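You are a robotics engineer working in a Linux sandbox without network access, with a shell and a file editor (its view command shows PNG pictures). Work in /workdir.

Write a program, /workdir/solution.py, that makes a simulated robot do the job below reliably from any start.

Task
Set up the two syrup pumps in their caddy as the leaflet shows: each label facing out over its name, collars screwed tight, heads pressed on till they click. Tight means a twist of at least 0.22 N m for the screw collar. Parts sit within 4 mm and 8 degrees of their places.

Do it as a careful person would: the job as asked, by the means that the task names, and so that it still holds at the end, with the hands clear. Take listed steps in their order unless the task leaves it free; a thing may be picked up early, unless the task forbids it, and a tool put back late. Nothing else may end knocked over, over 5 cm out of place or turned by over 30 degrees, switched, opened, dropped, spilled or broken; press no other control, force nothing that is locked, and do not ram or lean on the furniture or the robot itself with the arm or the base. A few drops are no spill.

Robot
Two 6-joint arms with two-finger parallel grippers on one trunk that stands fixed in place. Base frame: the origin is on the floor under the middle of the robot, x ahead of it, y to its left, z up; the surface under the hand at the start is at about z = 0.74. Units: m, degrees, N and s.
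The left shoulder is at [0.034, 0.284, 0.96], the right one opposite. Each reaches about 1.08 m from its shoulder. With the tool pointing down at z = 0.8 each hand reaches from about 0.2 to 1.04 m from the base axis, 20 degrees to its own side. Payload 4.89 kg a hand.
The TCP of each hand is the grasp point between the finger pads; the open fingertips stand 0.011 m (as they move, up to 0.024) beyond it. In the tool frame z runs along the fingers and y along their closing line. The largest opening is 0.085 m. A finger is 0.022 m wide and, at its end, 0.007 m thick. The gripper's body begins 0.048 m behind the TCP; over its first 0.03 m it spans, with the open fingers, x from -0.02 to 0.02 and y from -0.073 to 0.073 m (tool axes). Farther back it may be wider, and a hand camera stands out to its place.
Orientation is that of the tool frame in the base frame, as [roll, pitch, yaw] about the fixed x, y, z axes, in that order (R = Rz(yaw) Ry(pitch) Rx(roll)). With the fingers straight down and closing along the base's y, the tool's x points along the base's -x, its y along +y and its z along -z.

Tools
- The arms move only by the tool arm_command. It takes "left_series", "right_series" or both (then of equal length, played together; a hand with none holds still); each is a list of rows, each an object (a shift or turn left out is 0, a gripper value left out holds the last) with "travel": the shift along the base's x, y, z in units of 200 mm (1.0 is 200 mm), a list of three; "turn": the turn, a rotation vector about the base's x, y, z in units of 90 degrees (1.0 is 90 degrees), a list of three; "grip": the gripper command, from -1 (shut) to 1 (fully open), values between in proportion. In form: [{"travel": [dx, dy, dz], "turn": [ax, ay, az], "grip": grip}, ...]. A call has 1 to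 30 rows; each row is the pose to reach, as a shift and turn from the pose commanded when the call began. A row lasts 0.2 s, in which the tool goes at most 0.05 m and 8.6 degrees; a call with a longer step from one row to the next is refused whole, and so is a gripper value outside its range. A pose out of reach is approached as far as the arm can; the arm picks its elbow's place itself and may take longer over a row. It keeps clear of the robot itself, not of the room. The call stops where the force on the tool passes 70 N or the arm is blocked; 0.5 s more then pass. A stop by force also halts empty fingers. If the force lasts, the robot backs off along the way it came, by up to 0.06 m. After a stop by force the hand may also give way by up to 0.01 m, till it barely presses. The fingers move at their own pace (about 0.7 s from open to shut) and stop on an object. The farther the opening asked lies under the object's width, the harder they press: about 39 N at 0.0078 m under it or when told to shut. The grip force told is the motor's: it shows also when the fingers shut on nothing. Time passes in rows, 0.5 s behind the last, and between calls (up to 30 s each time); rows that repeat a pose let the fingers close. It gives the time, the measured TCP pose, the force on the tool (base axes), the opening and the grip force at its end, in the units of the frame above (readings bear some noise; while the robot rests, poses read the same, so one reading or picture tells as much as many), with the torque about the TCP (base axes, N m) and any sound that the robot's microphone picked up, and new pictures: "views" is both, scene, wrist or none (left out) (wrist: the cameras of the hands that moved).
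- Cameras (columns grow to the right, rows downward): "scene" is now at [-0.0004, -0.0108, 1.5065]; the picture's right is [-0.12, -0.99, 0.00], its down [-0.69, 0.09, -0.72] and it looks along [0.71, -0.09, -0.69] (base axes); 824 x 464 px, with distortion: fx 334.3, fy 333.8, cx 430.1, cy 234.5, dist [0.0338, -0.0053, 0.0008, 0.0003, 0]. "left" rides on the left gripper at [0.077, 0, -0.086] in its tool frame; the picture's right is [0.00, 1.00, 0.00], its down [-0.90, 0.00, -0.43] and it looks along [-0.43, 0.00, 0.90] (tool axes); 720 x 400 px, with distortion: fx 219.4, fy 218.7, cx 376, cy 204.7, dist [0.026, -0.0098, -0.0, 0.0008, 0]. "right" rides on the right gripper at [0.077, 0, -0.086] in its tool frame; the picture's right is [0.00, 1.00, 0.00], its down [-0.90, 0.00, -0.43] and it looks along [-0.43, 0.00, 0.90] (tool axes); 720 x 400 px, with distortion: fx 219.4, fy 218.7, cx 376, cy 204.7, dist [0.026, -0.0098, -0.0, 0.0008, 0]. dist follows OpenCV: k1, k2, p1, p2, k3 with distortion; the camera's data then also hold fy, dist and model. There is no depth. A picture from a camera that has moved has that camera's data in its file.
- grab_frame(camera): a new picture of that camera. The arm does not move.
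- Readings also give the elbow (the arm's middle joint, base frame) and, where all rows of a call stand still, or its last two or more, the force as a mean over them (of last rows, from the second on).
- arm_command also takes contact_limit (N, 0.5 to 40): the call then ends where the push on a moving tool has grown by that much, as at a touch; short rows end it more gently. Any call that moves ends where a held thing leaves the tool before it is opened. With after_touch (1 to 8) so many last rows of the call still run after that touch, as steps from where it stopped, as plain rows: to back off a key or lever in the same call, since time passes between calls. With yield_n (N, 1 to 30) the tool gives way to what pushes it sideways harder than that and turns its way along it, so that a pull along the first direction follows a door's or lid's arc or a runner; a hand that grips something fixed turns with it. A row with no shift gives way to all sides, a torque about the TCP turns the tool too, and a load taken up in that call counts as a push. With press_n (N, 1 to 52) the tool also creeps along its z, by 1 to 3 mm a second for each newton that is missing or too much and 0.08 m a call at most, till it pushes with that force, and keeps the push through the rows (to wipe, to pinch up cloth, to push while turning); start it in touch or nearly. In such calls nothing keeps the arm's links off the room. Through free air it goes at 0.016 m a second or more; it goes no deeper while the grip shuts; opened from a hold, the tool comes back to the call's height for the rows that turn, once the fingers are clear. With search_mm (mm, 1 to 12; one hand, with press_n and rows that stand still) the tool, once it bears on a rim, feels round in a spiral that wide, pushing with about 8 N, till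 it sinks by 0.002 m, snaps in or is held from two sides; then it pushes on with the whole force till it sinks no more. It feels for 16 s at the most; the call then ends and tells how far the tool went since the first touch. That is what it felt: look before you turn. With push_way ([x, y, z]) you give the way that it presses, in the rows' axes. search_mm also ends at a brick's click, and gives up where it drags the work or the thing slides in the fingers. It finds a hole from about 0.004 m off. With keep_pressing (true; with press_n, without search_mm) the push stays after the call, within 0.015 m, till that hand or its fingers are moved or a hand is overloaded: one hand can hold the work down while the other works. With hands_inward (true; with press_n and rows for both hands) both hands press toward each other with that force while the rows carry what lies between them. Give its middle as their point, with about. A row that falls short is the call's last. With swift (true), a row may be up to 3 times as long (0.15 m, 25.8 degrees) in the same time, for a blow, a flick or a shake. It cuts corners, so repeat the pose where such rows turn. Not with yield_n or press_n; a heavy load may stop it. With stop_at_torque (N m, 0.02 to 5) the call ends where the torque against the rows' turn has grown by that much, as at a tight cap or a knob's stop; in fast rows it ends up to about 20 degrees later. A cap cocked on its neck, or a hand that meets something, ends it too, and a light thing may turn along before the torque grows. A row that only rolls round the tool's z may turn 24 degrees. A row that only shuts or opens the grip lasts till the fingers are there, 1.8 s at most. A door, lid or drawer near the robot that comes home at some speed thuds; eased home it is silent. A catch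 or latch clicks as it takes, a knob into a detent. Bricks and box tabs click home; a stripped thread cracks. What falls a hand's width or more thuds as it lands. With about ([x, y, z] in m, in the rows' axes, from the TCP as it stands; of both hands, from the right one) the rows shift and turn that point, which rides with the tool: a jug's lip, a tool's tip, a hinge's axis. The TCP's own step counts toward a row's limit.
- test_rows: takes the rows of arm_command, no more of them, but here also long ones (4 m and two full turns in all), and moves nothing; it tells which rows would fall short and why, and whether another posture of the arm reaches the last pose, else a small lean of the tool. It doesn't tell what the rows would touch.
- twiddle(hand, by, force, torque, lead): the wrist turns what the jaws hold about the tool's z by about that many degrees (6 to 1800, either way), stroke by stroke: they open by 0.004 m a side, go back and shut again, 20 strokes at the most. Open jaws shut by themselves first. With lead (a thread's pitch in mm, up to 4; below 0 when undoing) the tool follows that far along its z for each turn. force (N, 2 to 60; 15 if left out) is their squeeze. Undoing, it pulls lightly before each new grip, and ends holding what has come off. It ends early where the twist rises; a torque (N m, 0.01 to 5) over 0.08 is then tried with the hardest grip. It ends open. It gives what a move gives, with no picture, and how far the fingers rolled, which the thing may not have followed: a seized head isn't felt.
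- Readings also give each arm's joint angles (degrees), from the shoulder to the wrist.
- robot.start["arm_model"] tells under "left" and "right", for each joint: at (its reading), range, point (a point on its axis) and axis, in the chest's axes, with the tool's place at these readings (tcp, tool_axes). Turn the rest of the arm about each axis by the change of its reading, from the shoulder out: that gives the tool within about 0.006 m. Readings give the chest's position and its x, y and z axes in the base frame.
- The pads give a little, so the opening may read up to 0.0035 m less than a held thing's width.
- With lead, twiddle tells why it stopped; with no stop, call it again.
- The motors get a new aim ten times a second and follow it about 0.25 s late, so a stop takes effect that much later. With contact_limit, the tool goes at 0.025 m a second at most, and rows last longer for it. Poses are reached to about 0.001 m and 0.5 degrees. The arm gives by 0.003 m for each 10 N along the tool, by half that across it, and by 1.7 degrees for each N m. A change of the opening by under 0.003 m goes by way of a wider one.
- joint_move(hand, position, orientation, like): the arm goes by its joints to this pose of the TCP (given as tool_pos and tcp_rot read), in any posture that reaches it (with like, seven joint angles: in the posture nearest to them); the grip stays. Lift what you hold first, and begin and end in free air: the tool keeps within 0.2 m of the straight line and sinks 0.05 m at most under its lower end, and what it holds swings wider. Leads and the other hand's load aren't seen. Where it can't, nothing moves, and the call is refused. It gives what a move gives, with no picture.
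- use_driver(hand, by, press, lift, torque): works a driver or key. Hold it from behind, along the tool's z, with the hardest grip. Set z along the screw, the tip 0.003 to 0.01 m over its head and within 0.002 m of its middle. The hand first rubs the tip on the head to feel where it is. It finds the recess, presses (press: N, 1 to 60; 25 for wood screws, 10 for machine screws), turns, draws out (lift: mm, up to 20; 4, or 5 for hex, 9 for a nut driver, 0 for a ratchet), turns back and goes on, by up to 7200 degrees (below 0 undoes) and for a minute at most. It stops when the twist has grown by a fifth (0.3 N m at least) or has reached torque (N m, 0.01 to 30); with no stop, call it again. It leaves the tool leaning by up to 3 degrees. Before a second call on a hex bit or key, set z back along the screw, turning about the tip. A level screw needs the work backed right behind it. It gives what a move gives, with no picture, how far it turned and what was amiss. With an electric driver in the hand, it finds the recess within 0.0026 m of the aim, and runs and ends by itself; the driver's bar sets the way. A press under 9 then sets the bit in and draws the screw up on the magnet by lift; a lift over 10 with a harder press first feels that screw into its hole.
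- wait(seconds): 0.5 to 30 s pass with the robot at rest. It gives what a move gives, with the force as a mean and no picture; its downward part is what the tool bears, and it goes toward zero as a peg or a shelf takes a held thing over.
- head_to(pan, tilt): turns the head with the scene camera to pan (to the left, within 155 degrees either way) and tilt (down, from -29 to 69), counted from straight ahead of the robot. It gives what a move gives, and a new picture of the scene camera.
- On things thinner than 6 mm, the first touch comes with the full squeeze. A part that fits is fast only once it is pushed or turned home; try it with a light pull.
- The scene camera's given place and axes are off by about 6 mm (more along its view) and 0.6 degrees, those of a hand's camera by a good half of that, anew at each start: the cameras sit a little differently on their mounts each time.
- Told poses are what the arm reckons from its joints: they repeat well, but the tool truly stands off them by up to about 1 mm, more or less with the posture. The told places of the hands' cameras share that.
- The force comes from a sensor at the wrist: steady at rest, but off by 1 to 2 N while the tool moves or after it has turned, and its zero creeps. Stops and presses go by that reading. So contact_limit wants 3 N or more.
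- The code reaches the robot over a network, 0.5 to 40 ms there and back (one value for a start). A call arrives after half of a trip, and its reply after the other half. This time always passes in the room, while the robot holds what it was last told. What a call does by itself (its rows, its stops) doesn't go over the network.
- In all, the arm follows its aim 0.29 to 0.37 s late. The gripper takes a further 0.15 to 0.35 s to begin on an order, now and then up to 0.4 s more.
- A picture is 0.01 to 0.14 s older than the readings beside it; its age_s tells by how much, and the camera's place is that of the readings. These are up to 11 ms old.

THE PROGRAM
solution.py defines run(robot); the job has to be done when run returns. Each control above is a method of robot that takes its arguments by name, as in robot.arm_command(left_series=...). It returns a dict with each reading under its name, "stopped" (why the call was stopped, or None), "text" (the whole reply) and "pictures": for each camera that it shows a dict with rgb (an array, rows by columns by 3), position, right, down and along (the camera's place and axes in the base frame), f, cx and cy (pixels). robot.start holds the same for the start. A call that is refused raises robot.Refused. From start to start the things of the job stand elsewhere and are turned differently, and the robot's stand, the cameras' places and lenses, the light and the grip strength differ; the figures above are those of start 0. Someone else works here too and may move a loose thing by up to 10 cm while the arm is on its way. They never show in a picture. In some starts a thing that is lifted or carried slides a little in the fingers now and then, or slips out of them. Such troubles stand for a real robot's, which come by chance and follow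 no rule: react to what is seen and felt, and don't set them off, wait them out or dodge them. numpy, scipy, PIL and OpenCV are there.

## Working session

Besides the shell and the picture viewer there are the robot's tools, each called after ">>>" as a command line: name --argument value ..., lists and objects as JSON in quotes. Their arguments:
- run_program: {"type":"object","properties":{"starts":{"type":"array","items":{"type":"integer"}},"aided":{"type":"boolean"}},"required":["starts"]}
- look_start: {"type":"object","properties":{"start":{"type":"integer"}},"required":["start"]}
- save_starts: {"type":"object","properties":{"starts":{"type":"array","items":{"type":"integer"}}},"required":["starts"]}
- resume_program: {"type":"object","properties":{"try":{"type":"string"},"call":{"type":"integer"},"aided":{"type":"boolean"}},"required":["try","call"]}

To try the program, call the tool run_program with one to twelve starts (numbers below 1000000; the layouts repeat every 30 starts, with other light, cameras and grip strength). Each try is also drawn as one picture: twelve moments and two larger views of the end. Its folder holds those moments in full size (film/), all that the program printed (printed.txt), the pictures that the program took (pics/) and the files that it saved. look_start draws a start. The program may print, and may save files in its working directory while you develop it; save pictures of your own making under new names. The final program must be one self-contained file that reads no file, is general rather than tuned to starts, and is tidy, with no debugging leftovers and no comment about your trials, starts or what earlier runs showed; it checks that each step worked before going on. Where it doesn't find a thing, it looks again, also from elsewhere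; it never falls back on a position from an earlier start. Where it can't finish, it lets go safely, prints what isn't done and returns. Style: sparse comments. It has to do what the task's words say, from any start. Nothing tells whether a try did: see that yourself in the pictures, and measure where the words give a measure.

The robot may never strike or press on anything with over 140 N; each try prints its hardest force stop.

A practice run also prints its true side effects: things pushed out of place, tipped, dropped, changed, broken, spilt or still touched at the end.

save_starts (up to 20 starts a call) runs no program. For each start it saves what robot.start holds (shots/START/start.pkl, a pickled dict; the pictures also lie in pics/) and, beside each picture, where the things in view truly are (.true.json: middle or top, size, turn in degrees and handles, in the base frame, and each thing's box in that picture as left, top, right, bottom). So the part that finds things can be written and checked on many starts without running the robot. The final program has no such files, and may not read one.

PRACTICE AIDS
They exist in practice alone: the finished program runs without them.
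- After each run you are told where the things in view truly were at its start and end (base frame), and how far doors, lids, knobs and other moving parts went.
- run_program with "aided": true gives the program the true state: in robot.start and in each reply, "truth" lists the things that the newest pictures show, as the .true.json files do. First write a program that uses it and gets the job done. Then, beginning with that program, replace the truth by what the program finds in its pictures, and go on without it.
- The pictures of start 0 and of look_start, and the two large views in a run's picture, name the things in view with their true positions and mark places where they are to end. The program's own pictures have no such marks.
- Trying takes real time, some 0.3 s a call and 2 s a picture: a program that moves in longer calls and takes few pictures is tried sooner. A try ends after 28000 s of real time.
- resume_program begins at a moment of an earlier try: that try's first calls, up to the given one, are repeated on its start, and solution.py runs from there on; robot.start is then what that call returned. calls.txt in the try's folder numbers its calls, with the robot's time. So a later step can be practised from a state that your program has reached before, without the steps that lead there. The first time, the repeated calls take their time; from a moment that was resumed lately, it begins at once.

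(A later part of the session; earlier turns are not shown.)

View /tmp/a.png

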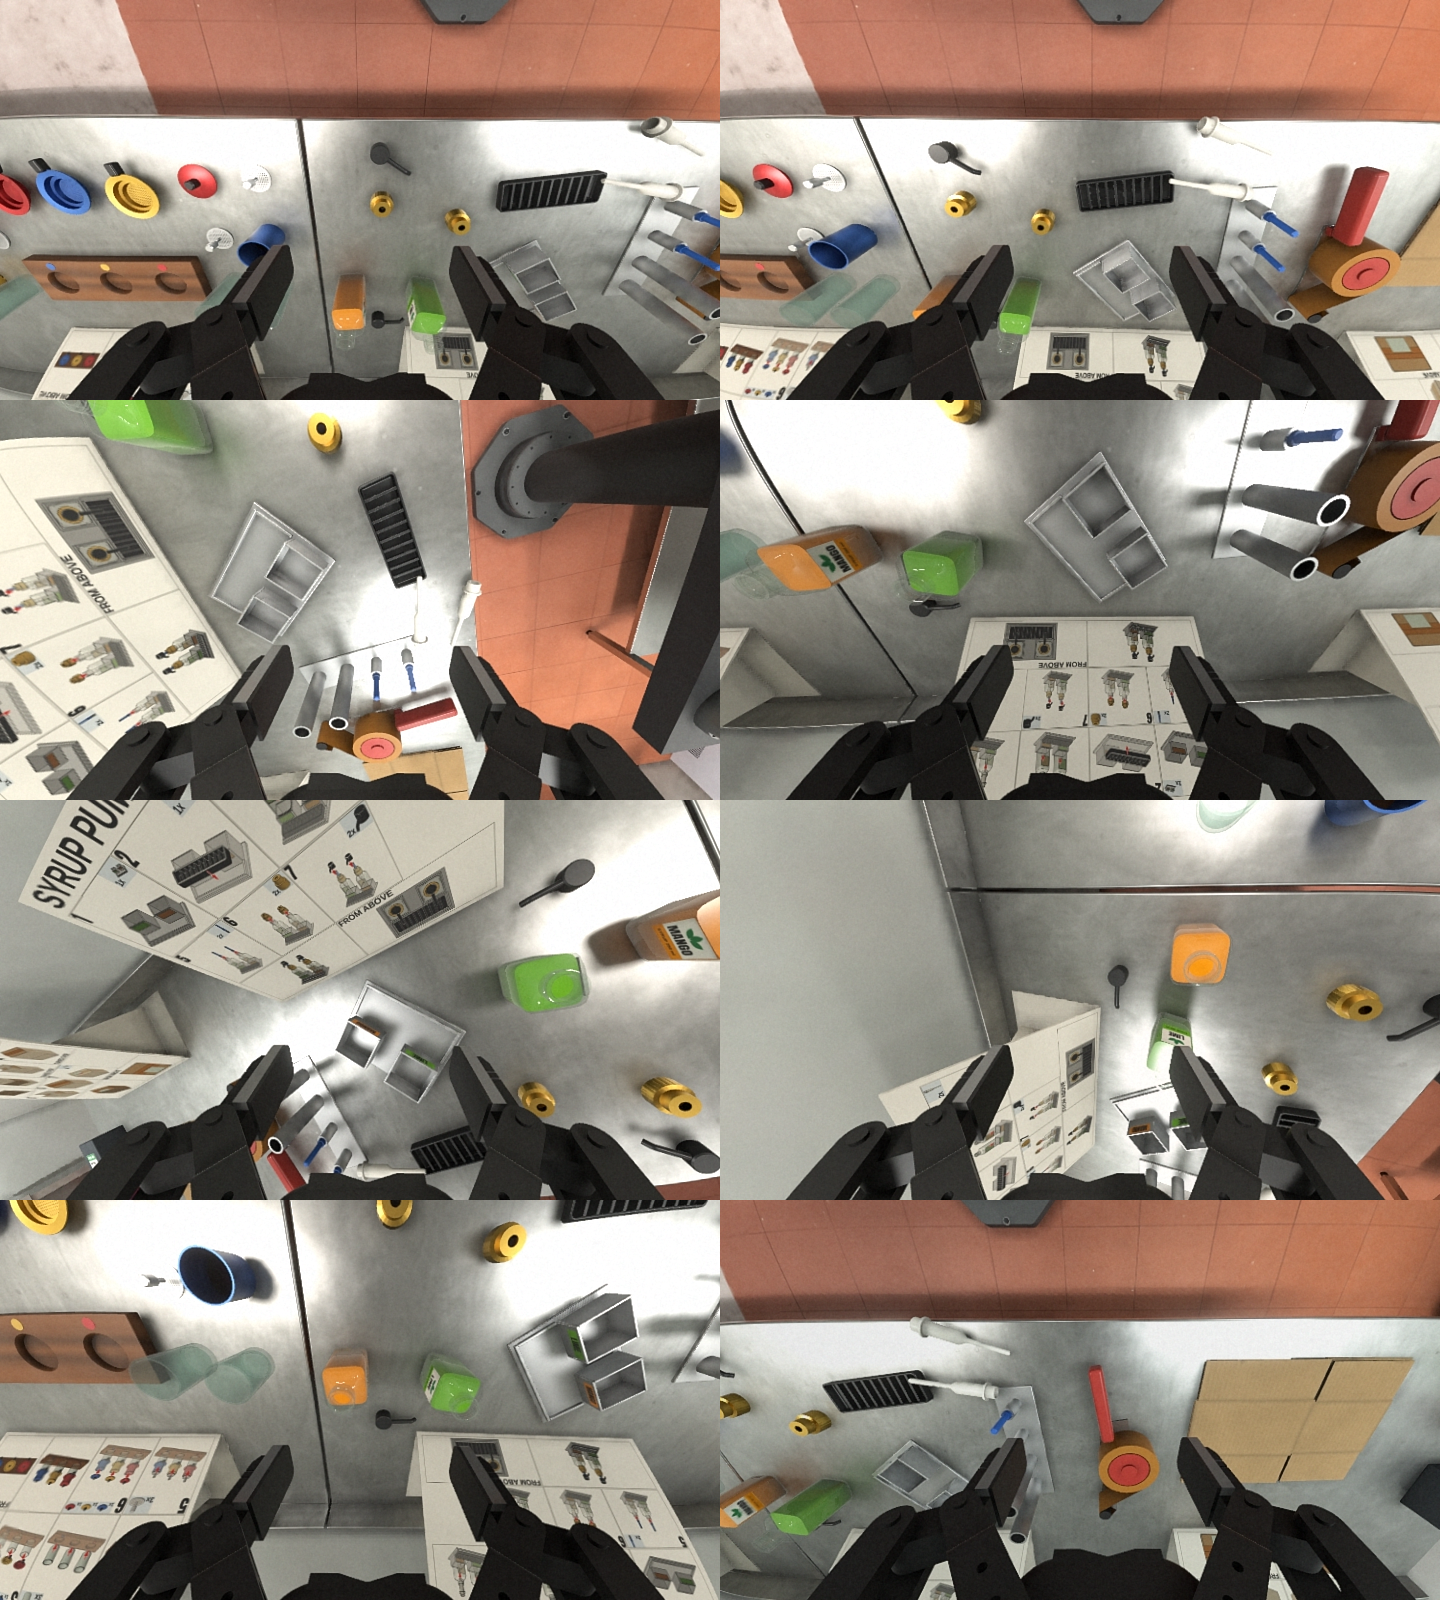

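View /tmp/b.png

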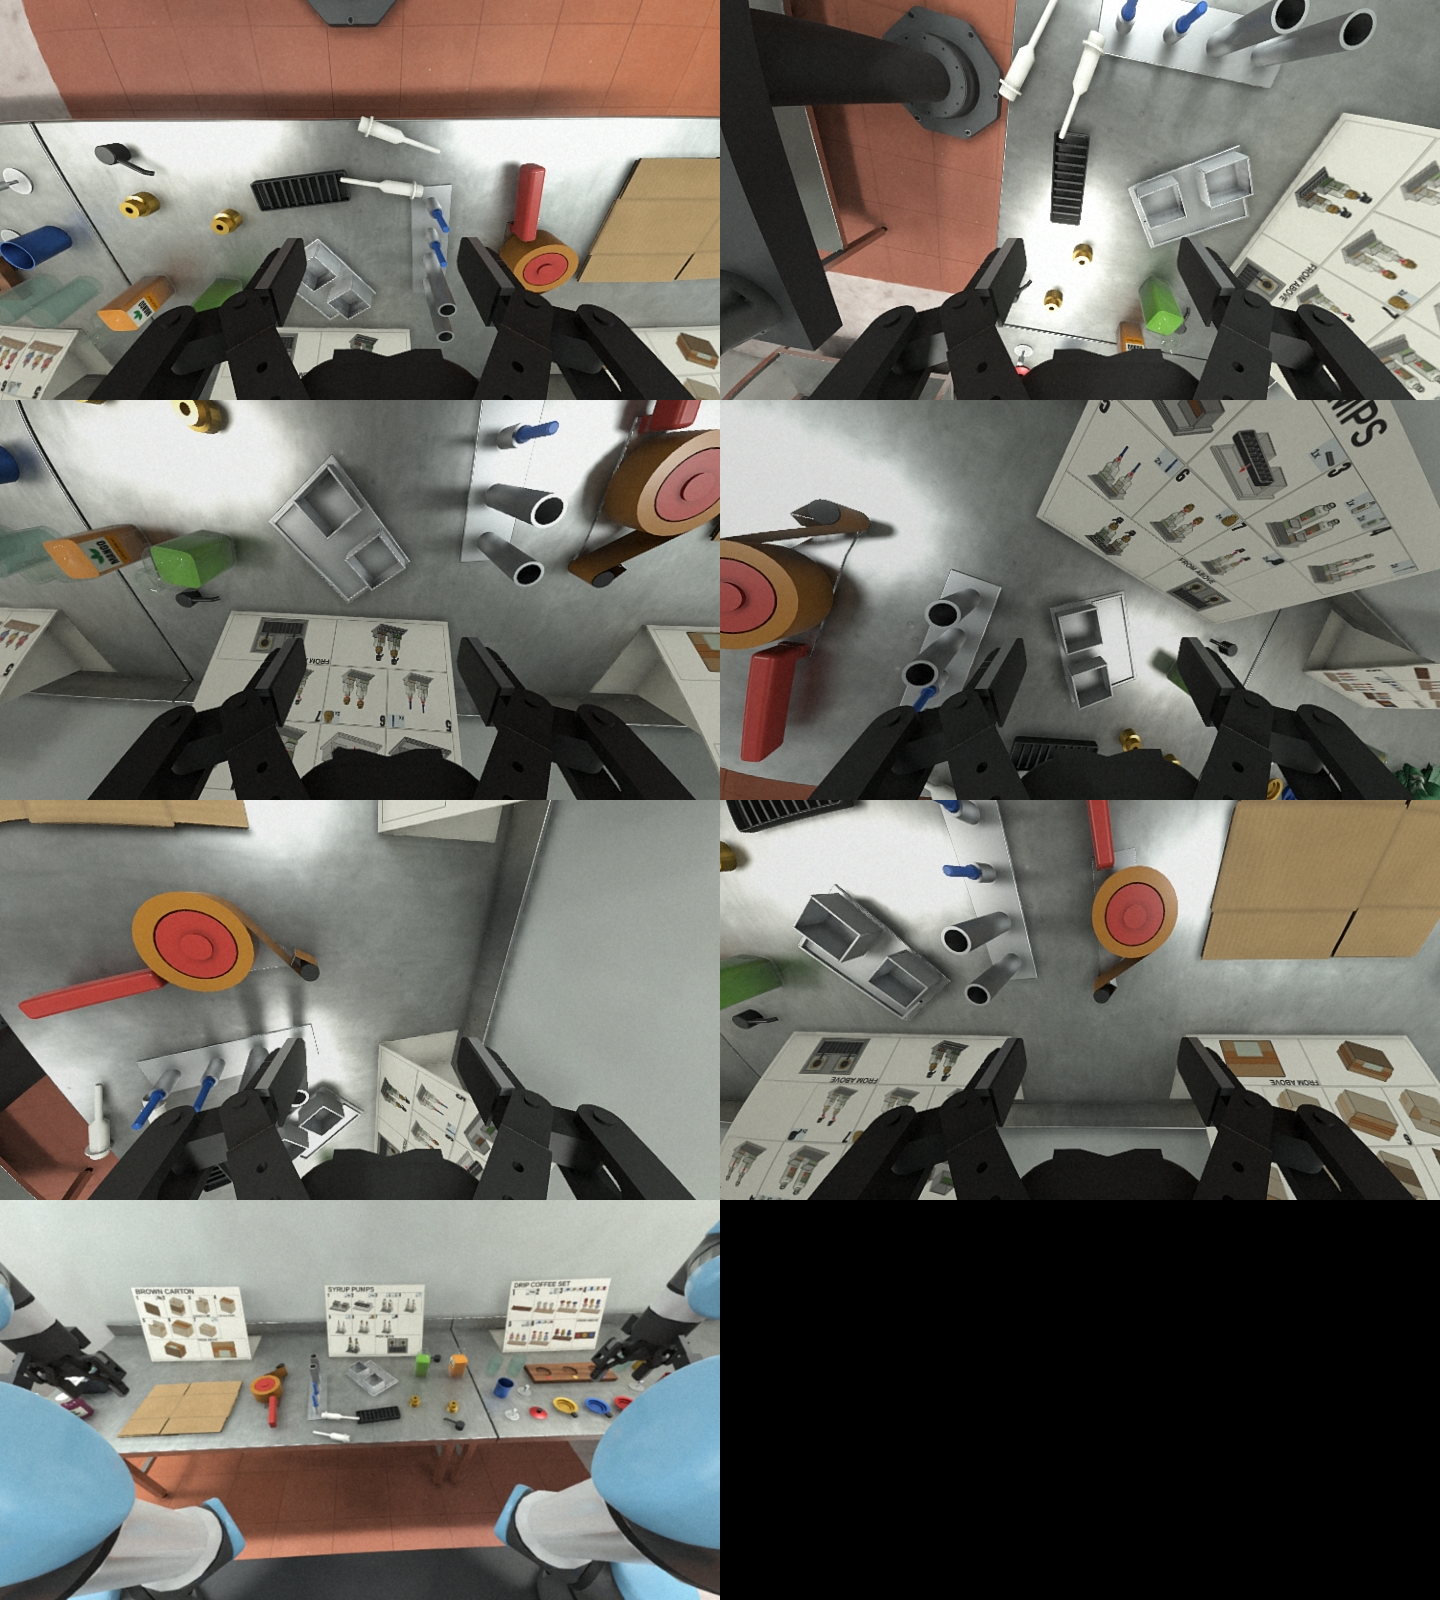

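>>> run_program --starts '[42,43,44,45,46,47,48,49,50]' --aided true

```text
start 42: the program ran to its end; ended at 50 s after 18 calls; force stops 0; side effects: none; picture: runs/012_start42/film.png
truly, at the start (base frame, m): syrup caddy middle [0.765, 0.001, 0.762], turned -89.0 degrees; drip catcher middle [0.581, 0.035, 0.748], turned 89.0 degrees; lime syrup bottle middle [0.857, -0.302, 0.806], turned 172.0 degrees; pump barrel middle [0.863, 0.142, 0.75], turned 107.0 degrees; pump plunger middle [0.7, 0.23, 0.792], turned -96.0 degrees; mango syrup bottle middle [0.671, -0.156, 0.806], turned 171.0 degrees; pump barrel middle [0.918, 0.021, 0.75], turned -34.0 degrees; pump plunger middle [0.639, 0.237, 0.792], turned -96.0 degrees; screw collar middle [0.805, -0.164, 0.756], turned 166.0 degrees; pump head middle [0.918, -0.198, 0.752], turned -137.0 degrees; screw collar middle [0.756, -0.261, 0.756], turned -75.0 degrees; pump head middle [0.61, -0.239, 0.752], turned 57.0 degrees; coffee press middle [0.605, -0.425, 0.757], turned -90.0 degrees; blue brewing cup middle [0.72, -0.425, 0.77], turned -90.0 degrees; drying stand middle [0.731, 0.227, 0.803], turned -96.0 degrees; red filter lid middle [0.61, -0.52, 0.753], turned -90.0 degrees
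truly, at the end (base frame, m): syrup caddy middle [0.765, 0.001, 0.762], turned -89.0 degrees; drip catcher middle [0.581, 0.035, 0.748], turned 89.0 degrees; lime syrup bottle middle [0.857, -0.302, 0.806], turned 172.0 degrees; pump barrel middle [0.863, 0.142, 0.75], turned 107.0 degrees; pump plunger middle [0.7, 0.23, 0.792], turned -96.0 degrees; mango syrup bottle middle [0.671, -0.156, 0.806], turned 171.0 degrees; pump barrel middle [0.918, 0.021, 0.75], turned -34.0 degrees; pump plunger middle [0.639, 0.237, 0.792], turned -96.0 degrees; screw collar middle [0.805, -0.164, 0.756], turned 166.0 degrees; pump head middle [0.918, -0.198, 0.752], turned -137.0 degrees; screw collar middle [0.756, -0.261, 0.756], turned -75.0 degrees; pump head middle [0.61, -0.239, 0.752], turned 57.0 degrees; red filter lid middle [0.61, -0.52, 0.753], turned -90.0 degrees; gold filter saucer middle [0.625, -0.629, 0.751], turned -82.0 degrees; coffee press middle [0.605, -0.425, 0.757], turned -90.0 degrees; brown carton right bottom flap middle [0.61, 0.67, 0.744], turned to -0.0 degrees (shut 90.0, open 0.0)
truly, parts that move: brown carton right bottom flap turns from 90 (shut) to 0 (open) degrees: -0 at the start, -0 to -0 on the way, -0 at the end; brown carton back bottom flap turns from 90 (shut) to 0 (open) degrees: 0 at the start, 0 to 0 on the way, 0 at the end

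start 43: the program ran to its end; ended at 50 s after 18 calls; force stops 0; side effects: none; picture: runs/012_start43/film.png
truly, at the start (base frame, m): syrup caddy middle [0.868, 0.026, 0.762], turned 106.0 degrees; drip catcher middle [0.643, -0.011, 0.748], turned -74.0 degrees; lime syrup bottle middle [0.921, -0.255, 0.806], turned -167.0 degrees; pump barrel middle [0.872, -0.169, 0.75], turned 111.0 degrees; pump plunger middle [0.852, 0.215, 0.792], turned -101.0 degrees; mango syrup bottle middle [0.794, -0.382, 0.806], turned -46.0 degrees; pump barrel middle [0.727, -0.059, 0.75], turned -172.0 degrees; pump plunger middle [0.791, 0.227, 0.792], turned -101.0 degrees; screw collar middle [0.694, -0.315, 0.756], turned -33.0 degrees; pump head middle [0.594, -0.199, 0.752], turned 178.0 degrees; screw collar middle [0.808, -0.14, 0.756], turned -20.0 degrees; pump head middle [0.721, -0.23, 0.752], turned 118.0 degrees; coffee press middle [0.655, -0.475, 0.757], turned -90.0 degrees; blue brewing cup middle [0.77, -0.475, 0.77], turned -90.0 degrees; red filter lid middle [0.66, -0.57, 0.753], turned -90.0 degrees; drying stand middle [0.882, 0.209, 0.803], turned -101.0 degrees
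truly, at the end (base frame, m): syrup caddy middle [0.868, 0.026, 0.762], turned 106.0 degrees; drip catcher middle [0.643, -0.011, 0.748], turned -74.0 degrees; lime syrup bottle middle [0.921, -0.255, 0.806], turned -167.0 degrees; pump barrel middle [0.872, -0.169, 0.75], turned 111.0 degrees; pump plunger middle [0.852, 0.215, 0.792], turned -101.0 degrees; mango syrup bottle middle [0.794, -0.382, 0.806], turned -46.0 degrees; pump barrel middle [0.727, -0.059, 0.75], turned -172.0 degrees; pump plunger middle [0.791, 0.227, 0.792], turned -101.0 degrees; screw collar middle [0.694, -0.315, 0.756], turned -33.0 degrees; pump head middle [0.594, -0.199, 0.752], turned 178.0 degrees; screw collar middle [0.808, -0.14, 0.756], turned -20.0 degrees; pump head middle [0.721, -0.23, 0.752], turned 118.0 degrees; red filter lid middle [0.66, -0.57, 0.753], turned -90.0 degrees; coffee press middle [0.655, -0.475, 0.757], turned -90.0 degrees; brown carton back bottom flap middle [0.656, 0.65, 0.751], turned to 0.0 degrees (shut 90.0, open 0.0); brown carton right bottom flap middle [0.66, 0.62, 0.744], turned to -0.0 degrees (shut 90.0, open 0.0)
truly, parts that move: brown carton back bottom flap turns from 90 (shut) to 0 (open) degrees: 0 at the start, 0 to 0 on the way, 0 at the end; brown carton right bottom flap turns from 90 (shut) to 0 (open) degrees: -0 at the start, -0 to -0 on the way, -0 at the end; brown carton right top flap turns from 90 (shut) to 0 (open) degrees: -0 at the start, -0 to -0 on the way, -0 at the end; brown carton back top flap turns from 90 (shut) to 0 (open) degrees: 0 at the start, 0 to 0 on the way, 0 at the end; brown carton right wall turns from 90 (shut) to 0 (open) degrees: 2 at the start, 2 to 2 on the way, 2 at the end

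start 44: the program ran to its end; ended at 50 s after 18 calls; force stops 0; side effects: none; picture: runs/012_start44/film.png
truly, at the start (base frame, m): syrup caddy middle [0.833, -0.106, 0.762], turned -9.0 degrees; drip catcher middle [0.628, -0.01, 0.748], turned -83.0 degrees; lime syrup bottle middle [0.762, -0.259, 0.806], turned 80.0 degrees; pump barrel middle [0.674, 0.251, 0.75], turned -97.0 degrees; pump plunger middle [0.696, 0.16, 0.792], turned -82.0 degrees; mango syrup bottle middle [0.851, -0.293, 0.806], turned -58.0 degrees; pump barrel middle [0.906, 0.081, 0.75], turned 90.0 degrees; pump plunger middle [0.635, 0.152, 0.792], turned -82.0 degrees; screw collar middle [0.601, -0.134, 0.756], turned -139.0 degrees; pump head middle [0.589, -0.218, 0.752], turned 76.0 degrees; screw collar middle [0.674, -0.264, 0.756], turned -128.0 degrees; pump head middle [0.538, -0.004, 0.752], turned 164.0 degrees; drying stand middle [0.727, 0.165, 0.803], turned -82.0 degrees; coffee press middle [0.605, -0.475, 0.757], turned -90.0 degrees; blue brewing cup middle [0.72, -0.475, 0.77], turned -90.0 degrees; red tape gun middle [0.724, 0.419, 0.769], turned 10.0 degrees
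truly, at the end (base frame, m): syrup caddy middle [0.833, -0.106, 0.762], turned -9.0 degrees; drip catcher middle [0.628, -0.01, 0.748], turned -83.0 degrees; lime syrup bottle middle [0.762, -0.259, 0.806], turned 80.0 degrees; pump barrel middle [0.674, 0.251, 0.75], turned -97.0 degrees; pump plunger middle [0.696, 0.16, 0.792], turned -82.0 degrees; mango syrup bottle middle [0.851, -0.293, 0.806], turned -58.0 degrees; pump barrel middle [0.906, 0.081, 0.75], turned 90.0 degrees; pump plunger middle [0.635, 0.152, 0.792], turned -82.0 degrees; screw collar middle [0.601, -0.134, 0.756], turned -139.0 degrees; pump head middle [0.589, -0.218, 0.752], turned 76.0 degrees; screw collar middle [0.674, -0.264, 0.756], turned -128.0 degrees; pump head middle [0.538, -0.004, 0.752], turned 164.0 degrees; red filter lid middle [0.61, -0.57, 0.753], turned -90.0 degrees; coffee press middle [0.605, -0.475, 0.757], turned -90.0 degrees; brown carton back bottom flap middle [0.606, 0.65, 0.751], turned to 0.0 degrees (shut 90.0, open 0.0); brown carton right bottom flap middle [0.61, 0.62, 0.744], turned to -0.0 degrees (shut 90.0, open 0.0)
truly, parts that move: brown carton back bottom flap turns from 90 (shut) to 0 (open) degrees: 0 at the start, 0 to 0 on the way, 0 at the end; brown carton right bottom flap turns from 90 (shut) to 0 (open) degrees: -0 at the start, -0 to -0 on the way, -0 at the end; brown carton back top flap turns from 90 (shut) to 0 (open) degrees: 0 at the start, 0 to 0 on the way, 0 at the end; brown carton right top flap turns from 90 (shut) to 0 (open) degrees: -0 at the start, -0 to -0 on the way, -0 at the end; brown carton right wall turns from 90 (shut) to 0 (open) degrees: 2 at the start, 2 to 2 on the way, 2 at the end

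start 45: the program ran to its end; ended at 49 s after 18 calls; force stops 0; side effects: none; picture: runs/012_start45/film.png
truly, at the start (base frame, m): syrup caddy middle [0.898, 0.081, 0.762], turned -75.0 degrees; drip catcher middle [0.725, 0.095, 0.748], turned 73.0 degrees; lime syrup bottle middle [0.967, -0.281, 0.806], turned 66.0 degrees; pump barrel middle [0.68, 0.331, 0.75], turned 100.0 degrees; pump plunger middle [0.764, 0.24, 0.792], turned -90.0 degrees; mango syrup bottle middle [0.955, -0.166, 0.806], turned 120.0 degrees; pump barrel middle [0.925, 0.308, 0.75], turned 14.0 degrees; pump plunger middle [0.702, 0.24, 0.792], turned -90.0 degrees; screw collar middle [0.629, -0.029, 0.756], turned 128.0 degrees; pump head middle [0.841, -0.171, 0.752], turned -65.0 degrees; screw collar middle [0.759, -0.176, 0.756], turned 5.0 degrees; pump head middle [0.767, -0.252, 0.752], turned -71.0 degrees; coffee press middle [0.655, -0.425, 0.757], turned -90.0 degrees; red tape gun middle [0.774, 0.469, 0.769], turned 10.0 degrees; drying stand middle [0.795, 0.24, 0.803], turned -90.0 degrees; blue brewing cup middle [0.77, -0.425, 0.77], turned -90.0 degrees
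truly, at the end (base frame, m): syrup caddy middle [0.898, 0.081, 0.762], turned -75.0 degrees; drip catcher middle [0.725, 0.095, 0.748], turned 73.0 degrees; lime syrup bottle middle [0.967, -0.281, 0.806], turned 66.0 degrees; pump barrel middle [0.68, 0.331, 0.75], turned 100.0 degrees; pump plunger middle [0.764, 0.24, 0.792], turned -90.0 degrees; mango syrup bottle middle [0.955, -0.166, 0.806], turned 120.0 degrees; pump barrel middle [0.925, 0.308, 0.75], turned 14.0 degrees; pump plunger middle [0.702, 0.24, 0.792], turned -90.0 degrees; screw collar middle [0.629, -0.029, 0.756], turned 128.0 degrees; pump head middle [0.841, -0.171, 0.752], turned -65.0 degrees; screw collar middle [0.759, -0.176, 0.756], turned 5.0 degrees; pump head middle [0.767, -0.252, 0.752], turned -71.0 degrees; red filter lid middle [0.66, -0.52, 0.753], turned -90.0 degrees; gold filter saucer middle [0.675, -0.629, 0.751], turned -82.0 degrees; coffee press middle [0.655, -0.425, 0.757], turned -90.0 degrees; brown carton right bottom flap middle [0.66, 0.67, 0.744], turned to -0.0 degrees (shut 90.0, open 0.0)
truly, parts that move: brown carton right bottom flap turns from 90 (shut) to 0 (open) degrees: -0 at the start, -0 to -0 on the way, -0 at the end; brown carton back bottom flap turns from 90 (shut) to 0 (open) degrees: 0 at the start, 0 to 0 on the way, 0 at the end; brown carton back top flap turns from 90 (shut) to 0 (open) degrees: 0 at the start, 0 to 0 on the way, 0 at the end; brown carton right top flap turns from 90 (shut) to 0 (open) degrees: -0 at the start, -0 to -0 on the way, -0 at the end; brown carton right wall turns from 90 (shut) to 0 (open) degrees: 2 at the start, 2 to 2 on the way, 2 at the end

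start 46: the program ran to its end; ended at 50 s after 18 calls; force stops 0; side effects: none; picture: runs/012_start46/film.png
truly, at the start (base frame, m): syrup caddy middle [0.806, -0.028, 0.762], turned -173.0 degrees; drip catcher middle [0.619, 0.029, 0.748], turned 84.0 degrees; lime syrup bottle middle [0.927, -0.307, 0.806], turned 169.0 degrees; pump barrel middle [0.93, 0.168, 0.75], turned 161.0 degrees; pump plunger middle [0.687, 0.185, 0.792], turned -89.0 degrees; mango syrup bottle middle [0.89, -0.212, 0.806], turned -146.0 degrees; pump barrel middle [0.792, 0.278, 0.75], turned 11.0 degrees; pump plunger middle [0.625, 0.184, 0.792], turned -89.0 degrees; screw collar middle [0.561, -0.271, 0.756], turned 69.0 degrees; pump head middle [0.56, -0.175, 0.752], turned 177.0 degrees; screw collar middle [0.662, -0.147, 0.756], turned 30.0 degrees; pump head middle [0.77, -0.206, 0.752], turned -97.0 degrees; drying stand middle [0.718, 0.186, 0.803], turned -89.0 degrees; red tape gun middle [0.724, 0.419, 0.769], turned 10.0 degrees
truly, at the end (base frame, m): syrup caddy middle [0.806, -0.028, 0.762], turned -173.0 degrees; drip catcher middle [0.619, 0.029, 0.748], turned 84.0 degrees; lime syrup bottle middle [0.927, -0.307, 0.806], turned 169.0 degrees; pump barrel middle [0.93, 0.168, 0.75], turned 161.0 degrees; pump plunger middle [0.687, 0.185, 0.792], turned -89.0 degrees; mango syrup bottle middle [0.89, -0.212, 0.806], turned -146.0 degrees; pump barrel middle [0.792, 0.278, 0.75], turned 11.0 degrees; pump plunger middle [0.625, 0.184, 0.792], turned -89.0 degrees; screw collar middle [0.561, -0.271, 0.756], turned 69.0 degrees; pump head middle [0.56, -0.175, 0.752], turned 177.0 degrees; screw collar middle [0.662,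 -0.147, 0.756], turned 30.0 degrees; pump head middle [0.77, -0.206, 0.752], turned -97.0 degrees; red filter lid middle [0.61, -0.57, 0.753], turned -90.0 degrees; coffee press middle [0.605, -0.475, 0.757], turned -90.0 degrees; brown carton back bottom flap middle [0.606, 0.65, 0.751], turned to 0.0 degrees (shut 90.0, open 0.0); brown carton right bottom flap middle [0.61, 0.62, 0.744], turned to -0.0 degrees (shut 90.0, open 0.0)
truly, parts that move: brown carton back bottom flap turns from 90 (shut) to 0 (open) degrees: 0 at the start, 0 to 0 on the way, 0 at the end; brown carton right bottom flap turns from 90 (shut) to 0 (open) degrees: -0 at the start, -0 to -0 on the way, -0 at the end; brown carton back top flap turns from 90 (shut) to 0 (open) degrees: 0 at the start, 0 to 0 on the way, 0 at the end; brown carton right top flap turns from 90 (shut) to 0 (open) degrees: -0 at the start, -0 to -0 on the way, -0 at the end; brown carton right wall turns from 90 (shut) to 0 (open) degrees: 2 at the start, 2 to 2 on the way, 2 at the end

start 47: the program ran to its end; ended at 50 s after 18 calls; force stops 0; side effects: none; picture: runs/012_start47/film.png
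truly, at the start (base frame, m): syrup caddy middle [0.891, -0.091, 0.762], turned 82.0 degrees; drip catcher middle [0.698, -0.023, 0.748], turned -141.0 degrees; lime syrup bottle middle [0.792, -0.389, 0.806], turned -85.0 degrees; pump barrel middle [0.789, 0.241, 0.753], turned -132.0 degrees; pump plunger middle [0.735, 0.188, 0.792], turned -76.0 degrees; mango syrup bottle middle [0.868, -0.296, 0.806], turned 78.0 degrees; pump barrel middle [0.781, 0.089, 0.75], turned 93.0 degrees; pump plunger middle [0.675, 0.174, 0.792], turned -76.0 degrees; screw collar middle [0.755, -0.244, 0.756], turned -73.0 degrees; pump head middle [1.076, -0.202, 0.752], turned 8.0 degrees; screw collar middle [0.677, -0.145, 0.756], turned -150.0 degrees; pump head middle [0.657, -0.34, 0.752], turned -111.0 degrees; drying stand middle [0.765, 0.196, 0.803], turned -76.0 degrees; red tape gun middle [0.774, 0.419, 0.769], turned 10.0 degrees; coffee press middle [0.655, -0.475, 0.757], turned -90.0 degrees
truly, at the end (base frame, m): syrup caddy middle [0.891, -0.091, 0.762], turned 82.0 degrees; drip catcher middle [0.698, -0.023, 0.748], turned -141.0 degrees; lime syrup bottle middle [0.792, -0.389, 0.806], turned -85.0 degrees; pump barrel middle [0.789, 0.241, 0.753], turned -132.0 degrees; pump plunger middle [0.735, 0.188, 0.792], turned -76.0 degrees; mango syrup bottle middle [0.868, -0.296, 0.806], turned 78.0 degrees; pump barrel middle [0.781, 0.089, 0.75], turned 93.0 degrees; pump plunger middle [0.675, 0.174, 0.792], turned -76.0 degrees; screw collar middle [0.755, -0.244, 0.756], turned -73.0 degrees; pump head middle [1.076, -0.202, 0.752], turned 8.0 degrees; screw collar middle [0.677, -0.145, 0.756], turned -150.0 degrees; pump head middle [0.657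, -0.34, 0.752], turned -111.0 degrees; red filter lid middle [0.66, -0.57, 0.753], turned -90.0 degrees; coffee press middle [0.655, -0.475, 0.757], turned -90.0 degrees; brown carton back bottom flap middle [0.656, 0.65, 0.751], turned to 0.0 degrees (shut 90.0, open 0.0); brown carton right bottom flap middle [0.66, 0.62, 0.744], turned to -0.0 degrees (shut 90.0, open 0.0)
truly, parts that move: brown carton back bottom flap turns from 90 (shut) to 0 (open) degrees: 0 at the start, 0 to 0 on the way, 0 at the end; brown carton right bottom flap turns from 90 (shut) to 0 (open) degrees: -0 at the start, -0 to -0 on the way, -0 at the end; brown carton right top flap turns from 90 (shut) to 0 (open) degrees: -0 at the start, -0 to -0 on the way, -0 at the end; brown carton back top flap turns from 90 (shut) to 0 (open) degrees: 0 at the start, 0 to 0 on the way, 0 at the end; brown carton right wall turns from 90 (shut) to 0 (open) degrees: 2 at the start, 2 to 2 on the way, 2 at the end

start 48: the program ran to its end; ended at 51 s after 18 calls; force stops 0; side effects: none; picture: runs/012_start48/film.png
truly, at the start (base frame, m): syrup caddy middle [0.779, -0.131, 0.762], turned -89.0 degrees; drip catcher middle [0.569, 0.001, 0.748], turned 101.0 degrees; lime syrup bottle middle [0.876, -0.378, 0.806], turned -140.0 degrees; pump barrel middle [0.938, -0.125, 0.75], turned -23.0 degrees; pump plunger middle [0.785, 0.135, 0.792], turned -87.0 degrees; mango syrup bottle middle [0.744, -0.32, 0.806], turned 107.0 degrees; pump barrel middle [0.574, -0.137, 0.75], turned -75.0 degrees; pump plunger middle [0.723, 0.132, 0.792], turned -87.0 degrees; screw collar middle [0.736, 0.057, 0.756], turned -91.0 degrees; pump head middle [0.847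, -0.281, 0.752], turned 175.0 degrees; screw collar middle [0.641, -0.338, 0.756], turned -93.0 degrees; pump head middle [0.62, -0.216, 0.752], turned -15.0 degrees; coffee press middle [0.605, -0.575, 0.757], turned -90.0 degrees; drying stand middle [0.816, 0.136, 0.803], turned -87.0 degrees; red tape gun middle [0.724, 0.319, 0.769], turned 10.0 degrees; blue brewing cup middle [0.72, -0.575, 0.77], turned -90.0 degrees
truly, at the end (base frame, m): syrup caddy middle [0.779, -0.131, 0.762], turned -89.0 degrees; drip catcher middle [0.569, 0.001, 0.748], turned 101.0 degrees; lime syrup bottle middle [0.876, -0.378, 0.806], turned -140.0 degrees; pump barrel middle [0.938, -0.125, 0.75], turned -23.0 degrees; pump plunger middle [0.785, 0.135, 0.792], turned -87.0 degrees; mango syrup bottle middle [0.744, -0.32, 0.806], turned 107.0 degrees; pump barrel middle [0.574, -0.137, 0.75], turned -75.0 degrees; pump plunger middle [0.723, 0.132, 0.792], turned -87.0 degrees; screw collar middle [0.736, 0.057, 0.756], turned -91.0 degrees; pump head middle [0.847, -0.281, 0.752], turned 175.0 degrees; screw collar middle [0.641, -0.338, 0.756], turned -93.0 degrees; pump head middle [0.62, -0.216, 0.752], turned -15.0 degrees; brown carton back bottom flap middle [0.606, 0.55, 0.751], turned to 0.0 degrees (shut 90.0, open 0.0); coffee press middle [0.605, -0.575, 0.757], turned -90.0 degrees; brown carton right bottom flap middle [0.61, 0.52, 0.744], turned to -0.0 degrees (shut 90.0, open 0.0); red filter lid middle [0.61, -0.67, 0.753], turned -90.0 degrees
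truly, parts that move: brown carton back bottom flap turns from 90 (shut) to 0 (open) degrees: 0 at the start, 0 to 0 on the way, 0 at the end; brown carton right bottom flap turns from 90 (shut) to 0 (open) degrees: -0 at the start, -0 to -0 on the way, -0 at the end; brown carton front bottom flap turns from 90 (shut) to 0 (open) degrees: 0 at the start, 0 to 0 on the way, 0 at the end; brown carton right wall turns from 90 (shut) to 0 (open) degrees: 2 at the start, 2 to 2 on the way, 2 at the end; brown carton back top flap turns from 90 (shut) to 0 (open) degrees: 0 at the start, 0 to 0 on the way, 0 at the end; brown carton right top flap turns from 90 (shut) to 0 (open) degrees: -0 at the start, -0 to -0 on the way, -0 at the end

start 49: the program ran to its end; ended at 52 s after 18 calls; force stops 0; side effects: none; picture: runs/012_start49/film.png
truly, at the start (base frame, m): syrup caddy middle [0.863, -0.066, 0.762], turned 176.0 degrees; drip catcher middle [0.617, 0.002, 0.748], turned -92.0 degrees; lime syrup bottle middle [0.806, -0.251, 0.806], turned 75.0 degrees; pump barrel middle [0.683, -0.072, 0.758], turned 56.0 degrees; pump plunger middle [0.778, 0.228, 0.792], turned -102.0 degrees; mango syrup bottle middle [0.694, -0.298, 0.806], turned -166.0 degrees; pump barrel middle [0.823, 0.063, 0.75], turned -125.0 degrees; pump plunger middle [0.718, 0.241, 0.792], turned -102.0 degrees; screw collar middle [0.914, -0.19, 0.756], turned -70.0 degrees; pump head middle [0.549, 0.042, 0.752], turned 173.0 degrees; screw collar middle [0.677, -0.171, 0.756], turned -107.0 degrees; pump head middle [0.573, -0.202, 0.752], turned 111.0 degrees; drying stand middle [0.809, 0.222, 0.803], turned -102.0 degrees; blue brewing cup middle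 [0.72, -0.475, 0.77], turned -90.0 degrees; coffee press middle [0.605, -0.475, 0.757], turned -90.0 degrees; red tape gun middle [0.724, 0.419, 0.769], turned 10.0 degrees
truly, at the end (base frame, m): syrup caddy middle [0.863, -0.066, 0.762], turned 176.0 degrees; drip catcher middle [0.617, 0.002, 0.748], turned -92.0 degrees; lime syrup bottle middle [0.806, -0.251, 0.806], turned 75.0 degrees; pump barrel middle [0.683, -0.072, 0.758], turned 56.0 degrees; pump plunger middle [0.778, 0.228, 0.792], turned -102.0 degrees; mango syrup bottle middle [0.694, -0.298, 0.806], turned -166.0 degrees; pump barrel middle [0.823, 0.063, 0.75], turned -125.0 degrees; pump plunger middle [0.718, 0.241, 0.792], turned -102.0 degrees; screw collar middle [0.914, -0.19, 0.756], turned -70.0 degrees; pump head middle [0.549, 0.042, 0.752], turned 173.0 degrees; screw collar middle [0.677, -0.171, 0.756], turned -107.0 degrees; pump head middle [0.573, -0.202, 0.752], turned 111.0 degrees; red filter lid middle [0.61, -0.57, 0.753], turned -90.0 degrees; coffee press middle [0.605, -0.475, 0.757], turned -90.0 degrees; brown carton back bottom flap middle [0.606, 0.65, 0.751], turned to 0.0 degrees (shut 90.0, open 0.0); brown carton right bottom flap middle [0.61, 0.62, 0.744], turned to -0.0 degrees (shut 90.0, open 0.0)
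truly, parts that move: brown carton back bottom flap turns from 90 (shut) to 0 (open) degrees: 0 at the start, 0 to 0 on the way, 0 at the end; brown carton right bottom flap turns from 90 (shut) to 0 (open) degrees: -0 at the start, -0 to -0 on the way, -0 at the end; brown carton back top flap turns from 90 (shut) to 0 (open) degrees: 0 at the start, 0 to 0 on the way, 0 at the end; brown carton right top flap turns from 90 (shut) to 0 (open) degrees: -0 at the start, -0 to -0 on the way, -0 at the end; brown carton right wall turns from 90 (shut) to 0 (open) degrees: 2 at the start, 2 to 2 on the way, 2 at the end

start 50: the program ran to its end; ended at 51 s after 18 calls; force stops 0; side effects: none; picture: runs/012_start50/film.png
truly, at the start (base frame, m): syrup caddy middle [0.784, 0.016, 0.762], turned 172.0 degrees; drip catcher middle [0.61, 0.02, 0.748], turned -87.0 degrees; lime syrup bottle middle [0.619, -0.223, 0.806], turned 3.0 degrees; pump barrel middle [0.665, 0.296, 0.75], turned 96.0 degrees; pump plunger middle [0.714, 0.24, 0.792], turned -90.0 degrees; mango syrup bottle middle [0.908, -0.129, 0.806], turned 124.0 degrees; pump barrel middle [0.583, 0.176, 0.753], turned 133.0 degrees; pump plunger middle [0.652, 0.24, 0.792], turned -90.0 degrees; screw collar middle [0.663, 0.144, 0.756], turned 142.0 degrees; pump head middle [0.553, -0.134, 0.752], turned 153.0 degrees; screw collar middle [0.816, -0.226, 0.756], turned -84.0 degrees; pump head middle [0.679, -0.121, 0.752], turned -58.0 degrees; red tape gun middle [0.724, 0.469, 0.769], turned 10.0 degrees; drying stand middle [0.745, 0.24, 0.803], turned -90.0 degrees; brown carton right wall middle [0.7, 0.67, 0.744], turned to 2.0 degrees (shut 90.0, open 0.0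); brown carton right bottom flap middle [0.61, 0.67, 0.744], turned to -0.0 degrees (shut 90.0, open 0.0)
truly, at the end (base frame, m): syrup caddy middle [0.784, 0.016, 0.762], turned 172.0 degrees; drip catcher middle [0.61, 0.02, 0.748], turned -87.0 degrees; lime syrup bottle middle [0.619, -0.223, 0.806], turned 3.0 degrees; pump barrel middle [0.665, 0.296, 0.75], turned 96.0 degrees; pump plunger middle [0.714, 0.24, 0.792], turned -90.0 degrees; mango syrup bottle middle [0.908, -0.129, 0.806], turned 124.0 degrees; pump barrel middle [0.583, 0.176, 0.753], turned 133.0 degrees; pump plunger middle [0.652, 0.24, 0.792], turned -90.0 degrees; screw collar middle [0.663, 0.144, 0.756], turned 142.0 degrees; pump head middle [0.553, -0.134, 0.752], turned 153.0 degrees; screw collar middle [0.816, -0.226, 0.756], turned -84.0 degrees; pump head middle [0.679, -0.121, 0.752], turned -58.0 degrees; red filter lid middle [0.61, -0.52, 0.753], turned -90.0 degrees; gold filter saucer middle [0.625, -0.629, 0.751], turned -82.0 degrees; coffee press middle [0.605, -0.425, 0.757], turned -90.0 degrees; brown carton right bottom flap middle [0.61, 0.67, 0.744], turned to -0.0 degrees (shut 90.0, open 0.0)
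truly, parts that move: brown carton right wall turns from 90 (shut) to 0 (open) degrees: 2 at the start, 2 to 2 on the way, 2 at the end; brown carton right bottom flap turns from 90 (shut) to 0 (open) degrees: -0 at the start, -0 to -0 on the way, -0 at the end; brown carton back bottom flap turns from 90 (shut) to 0 (open) degrees: 0 at the start, 0 to 0 on the way, 0 at the end
```

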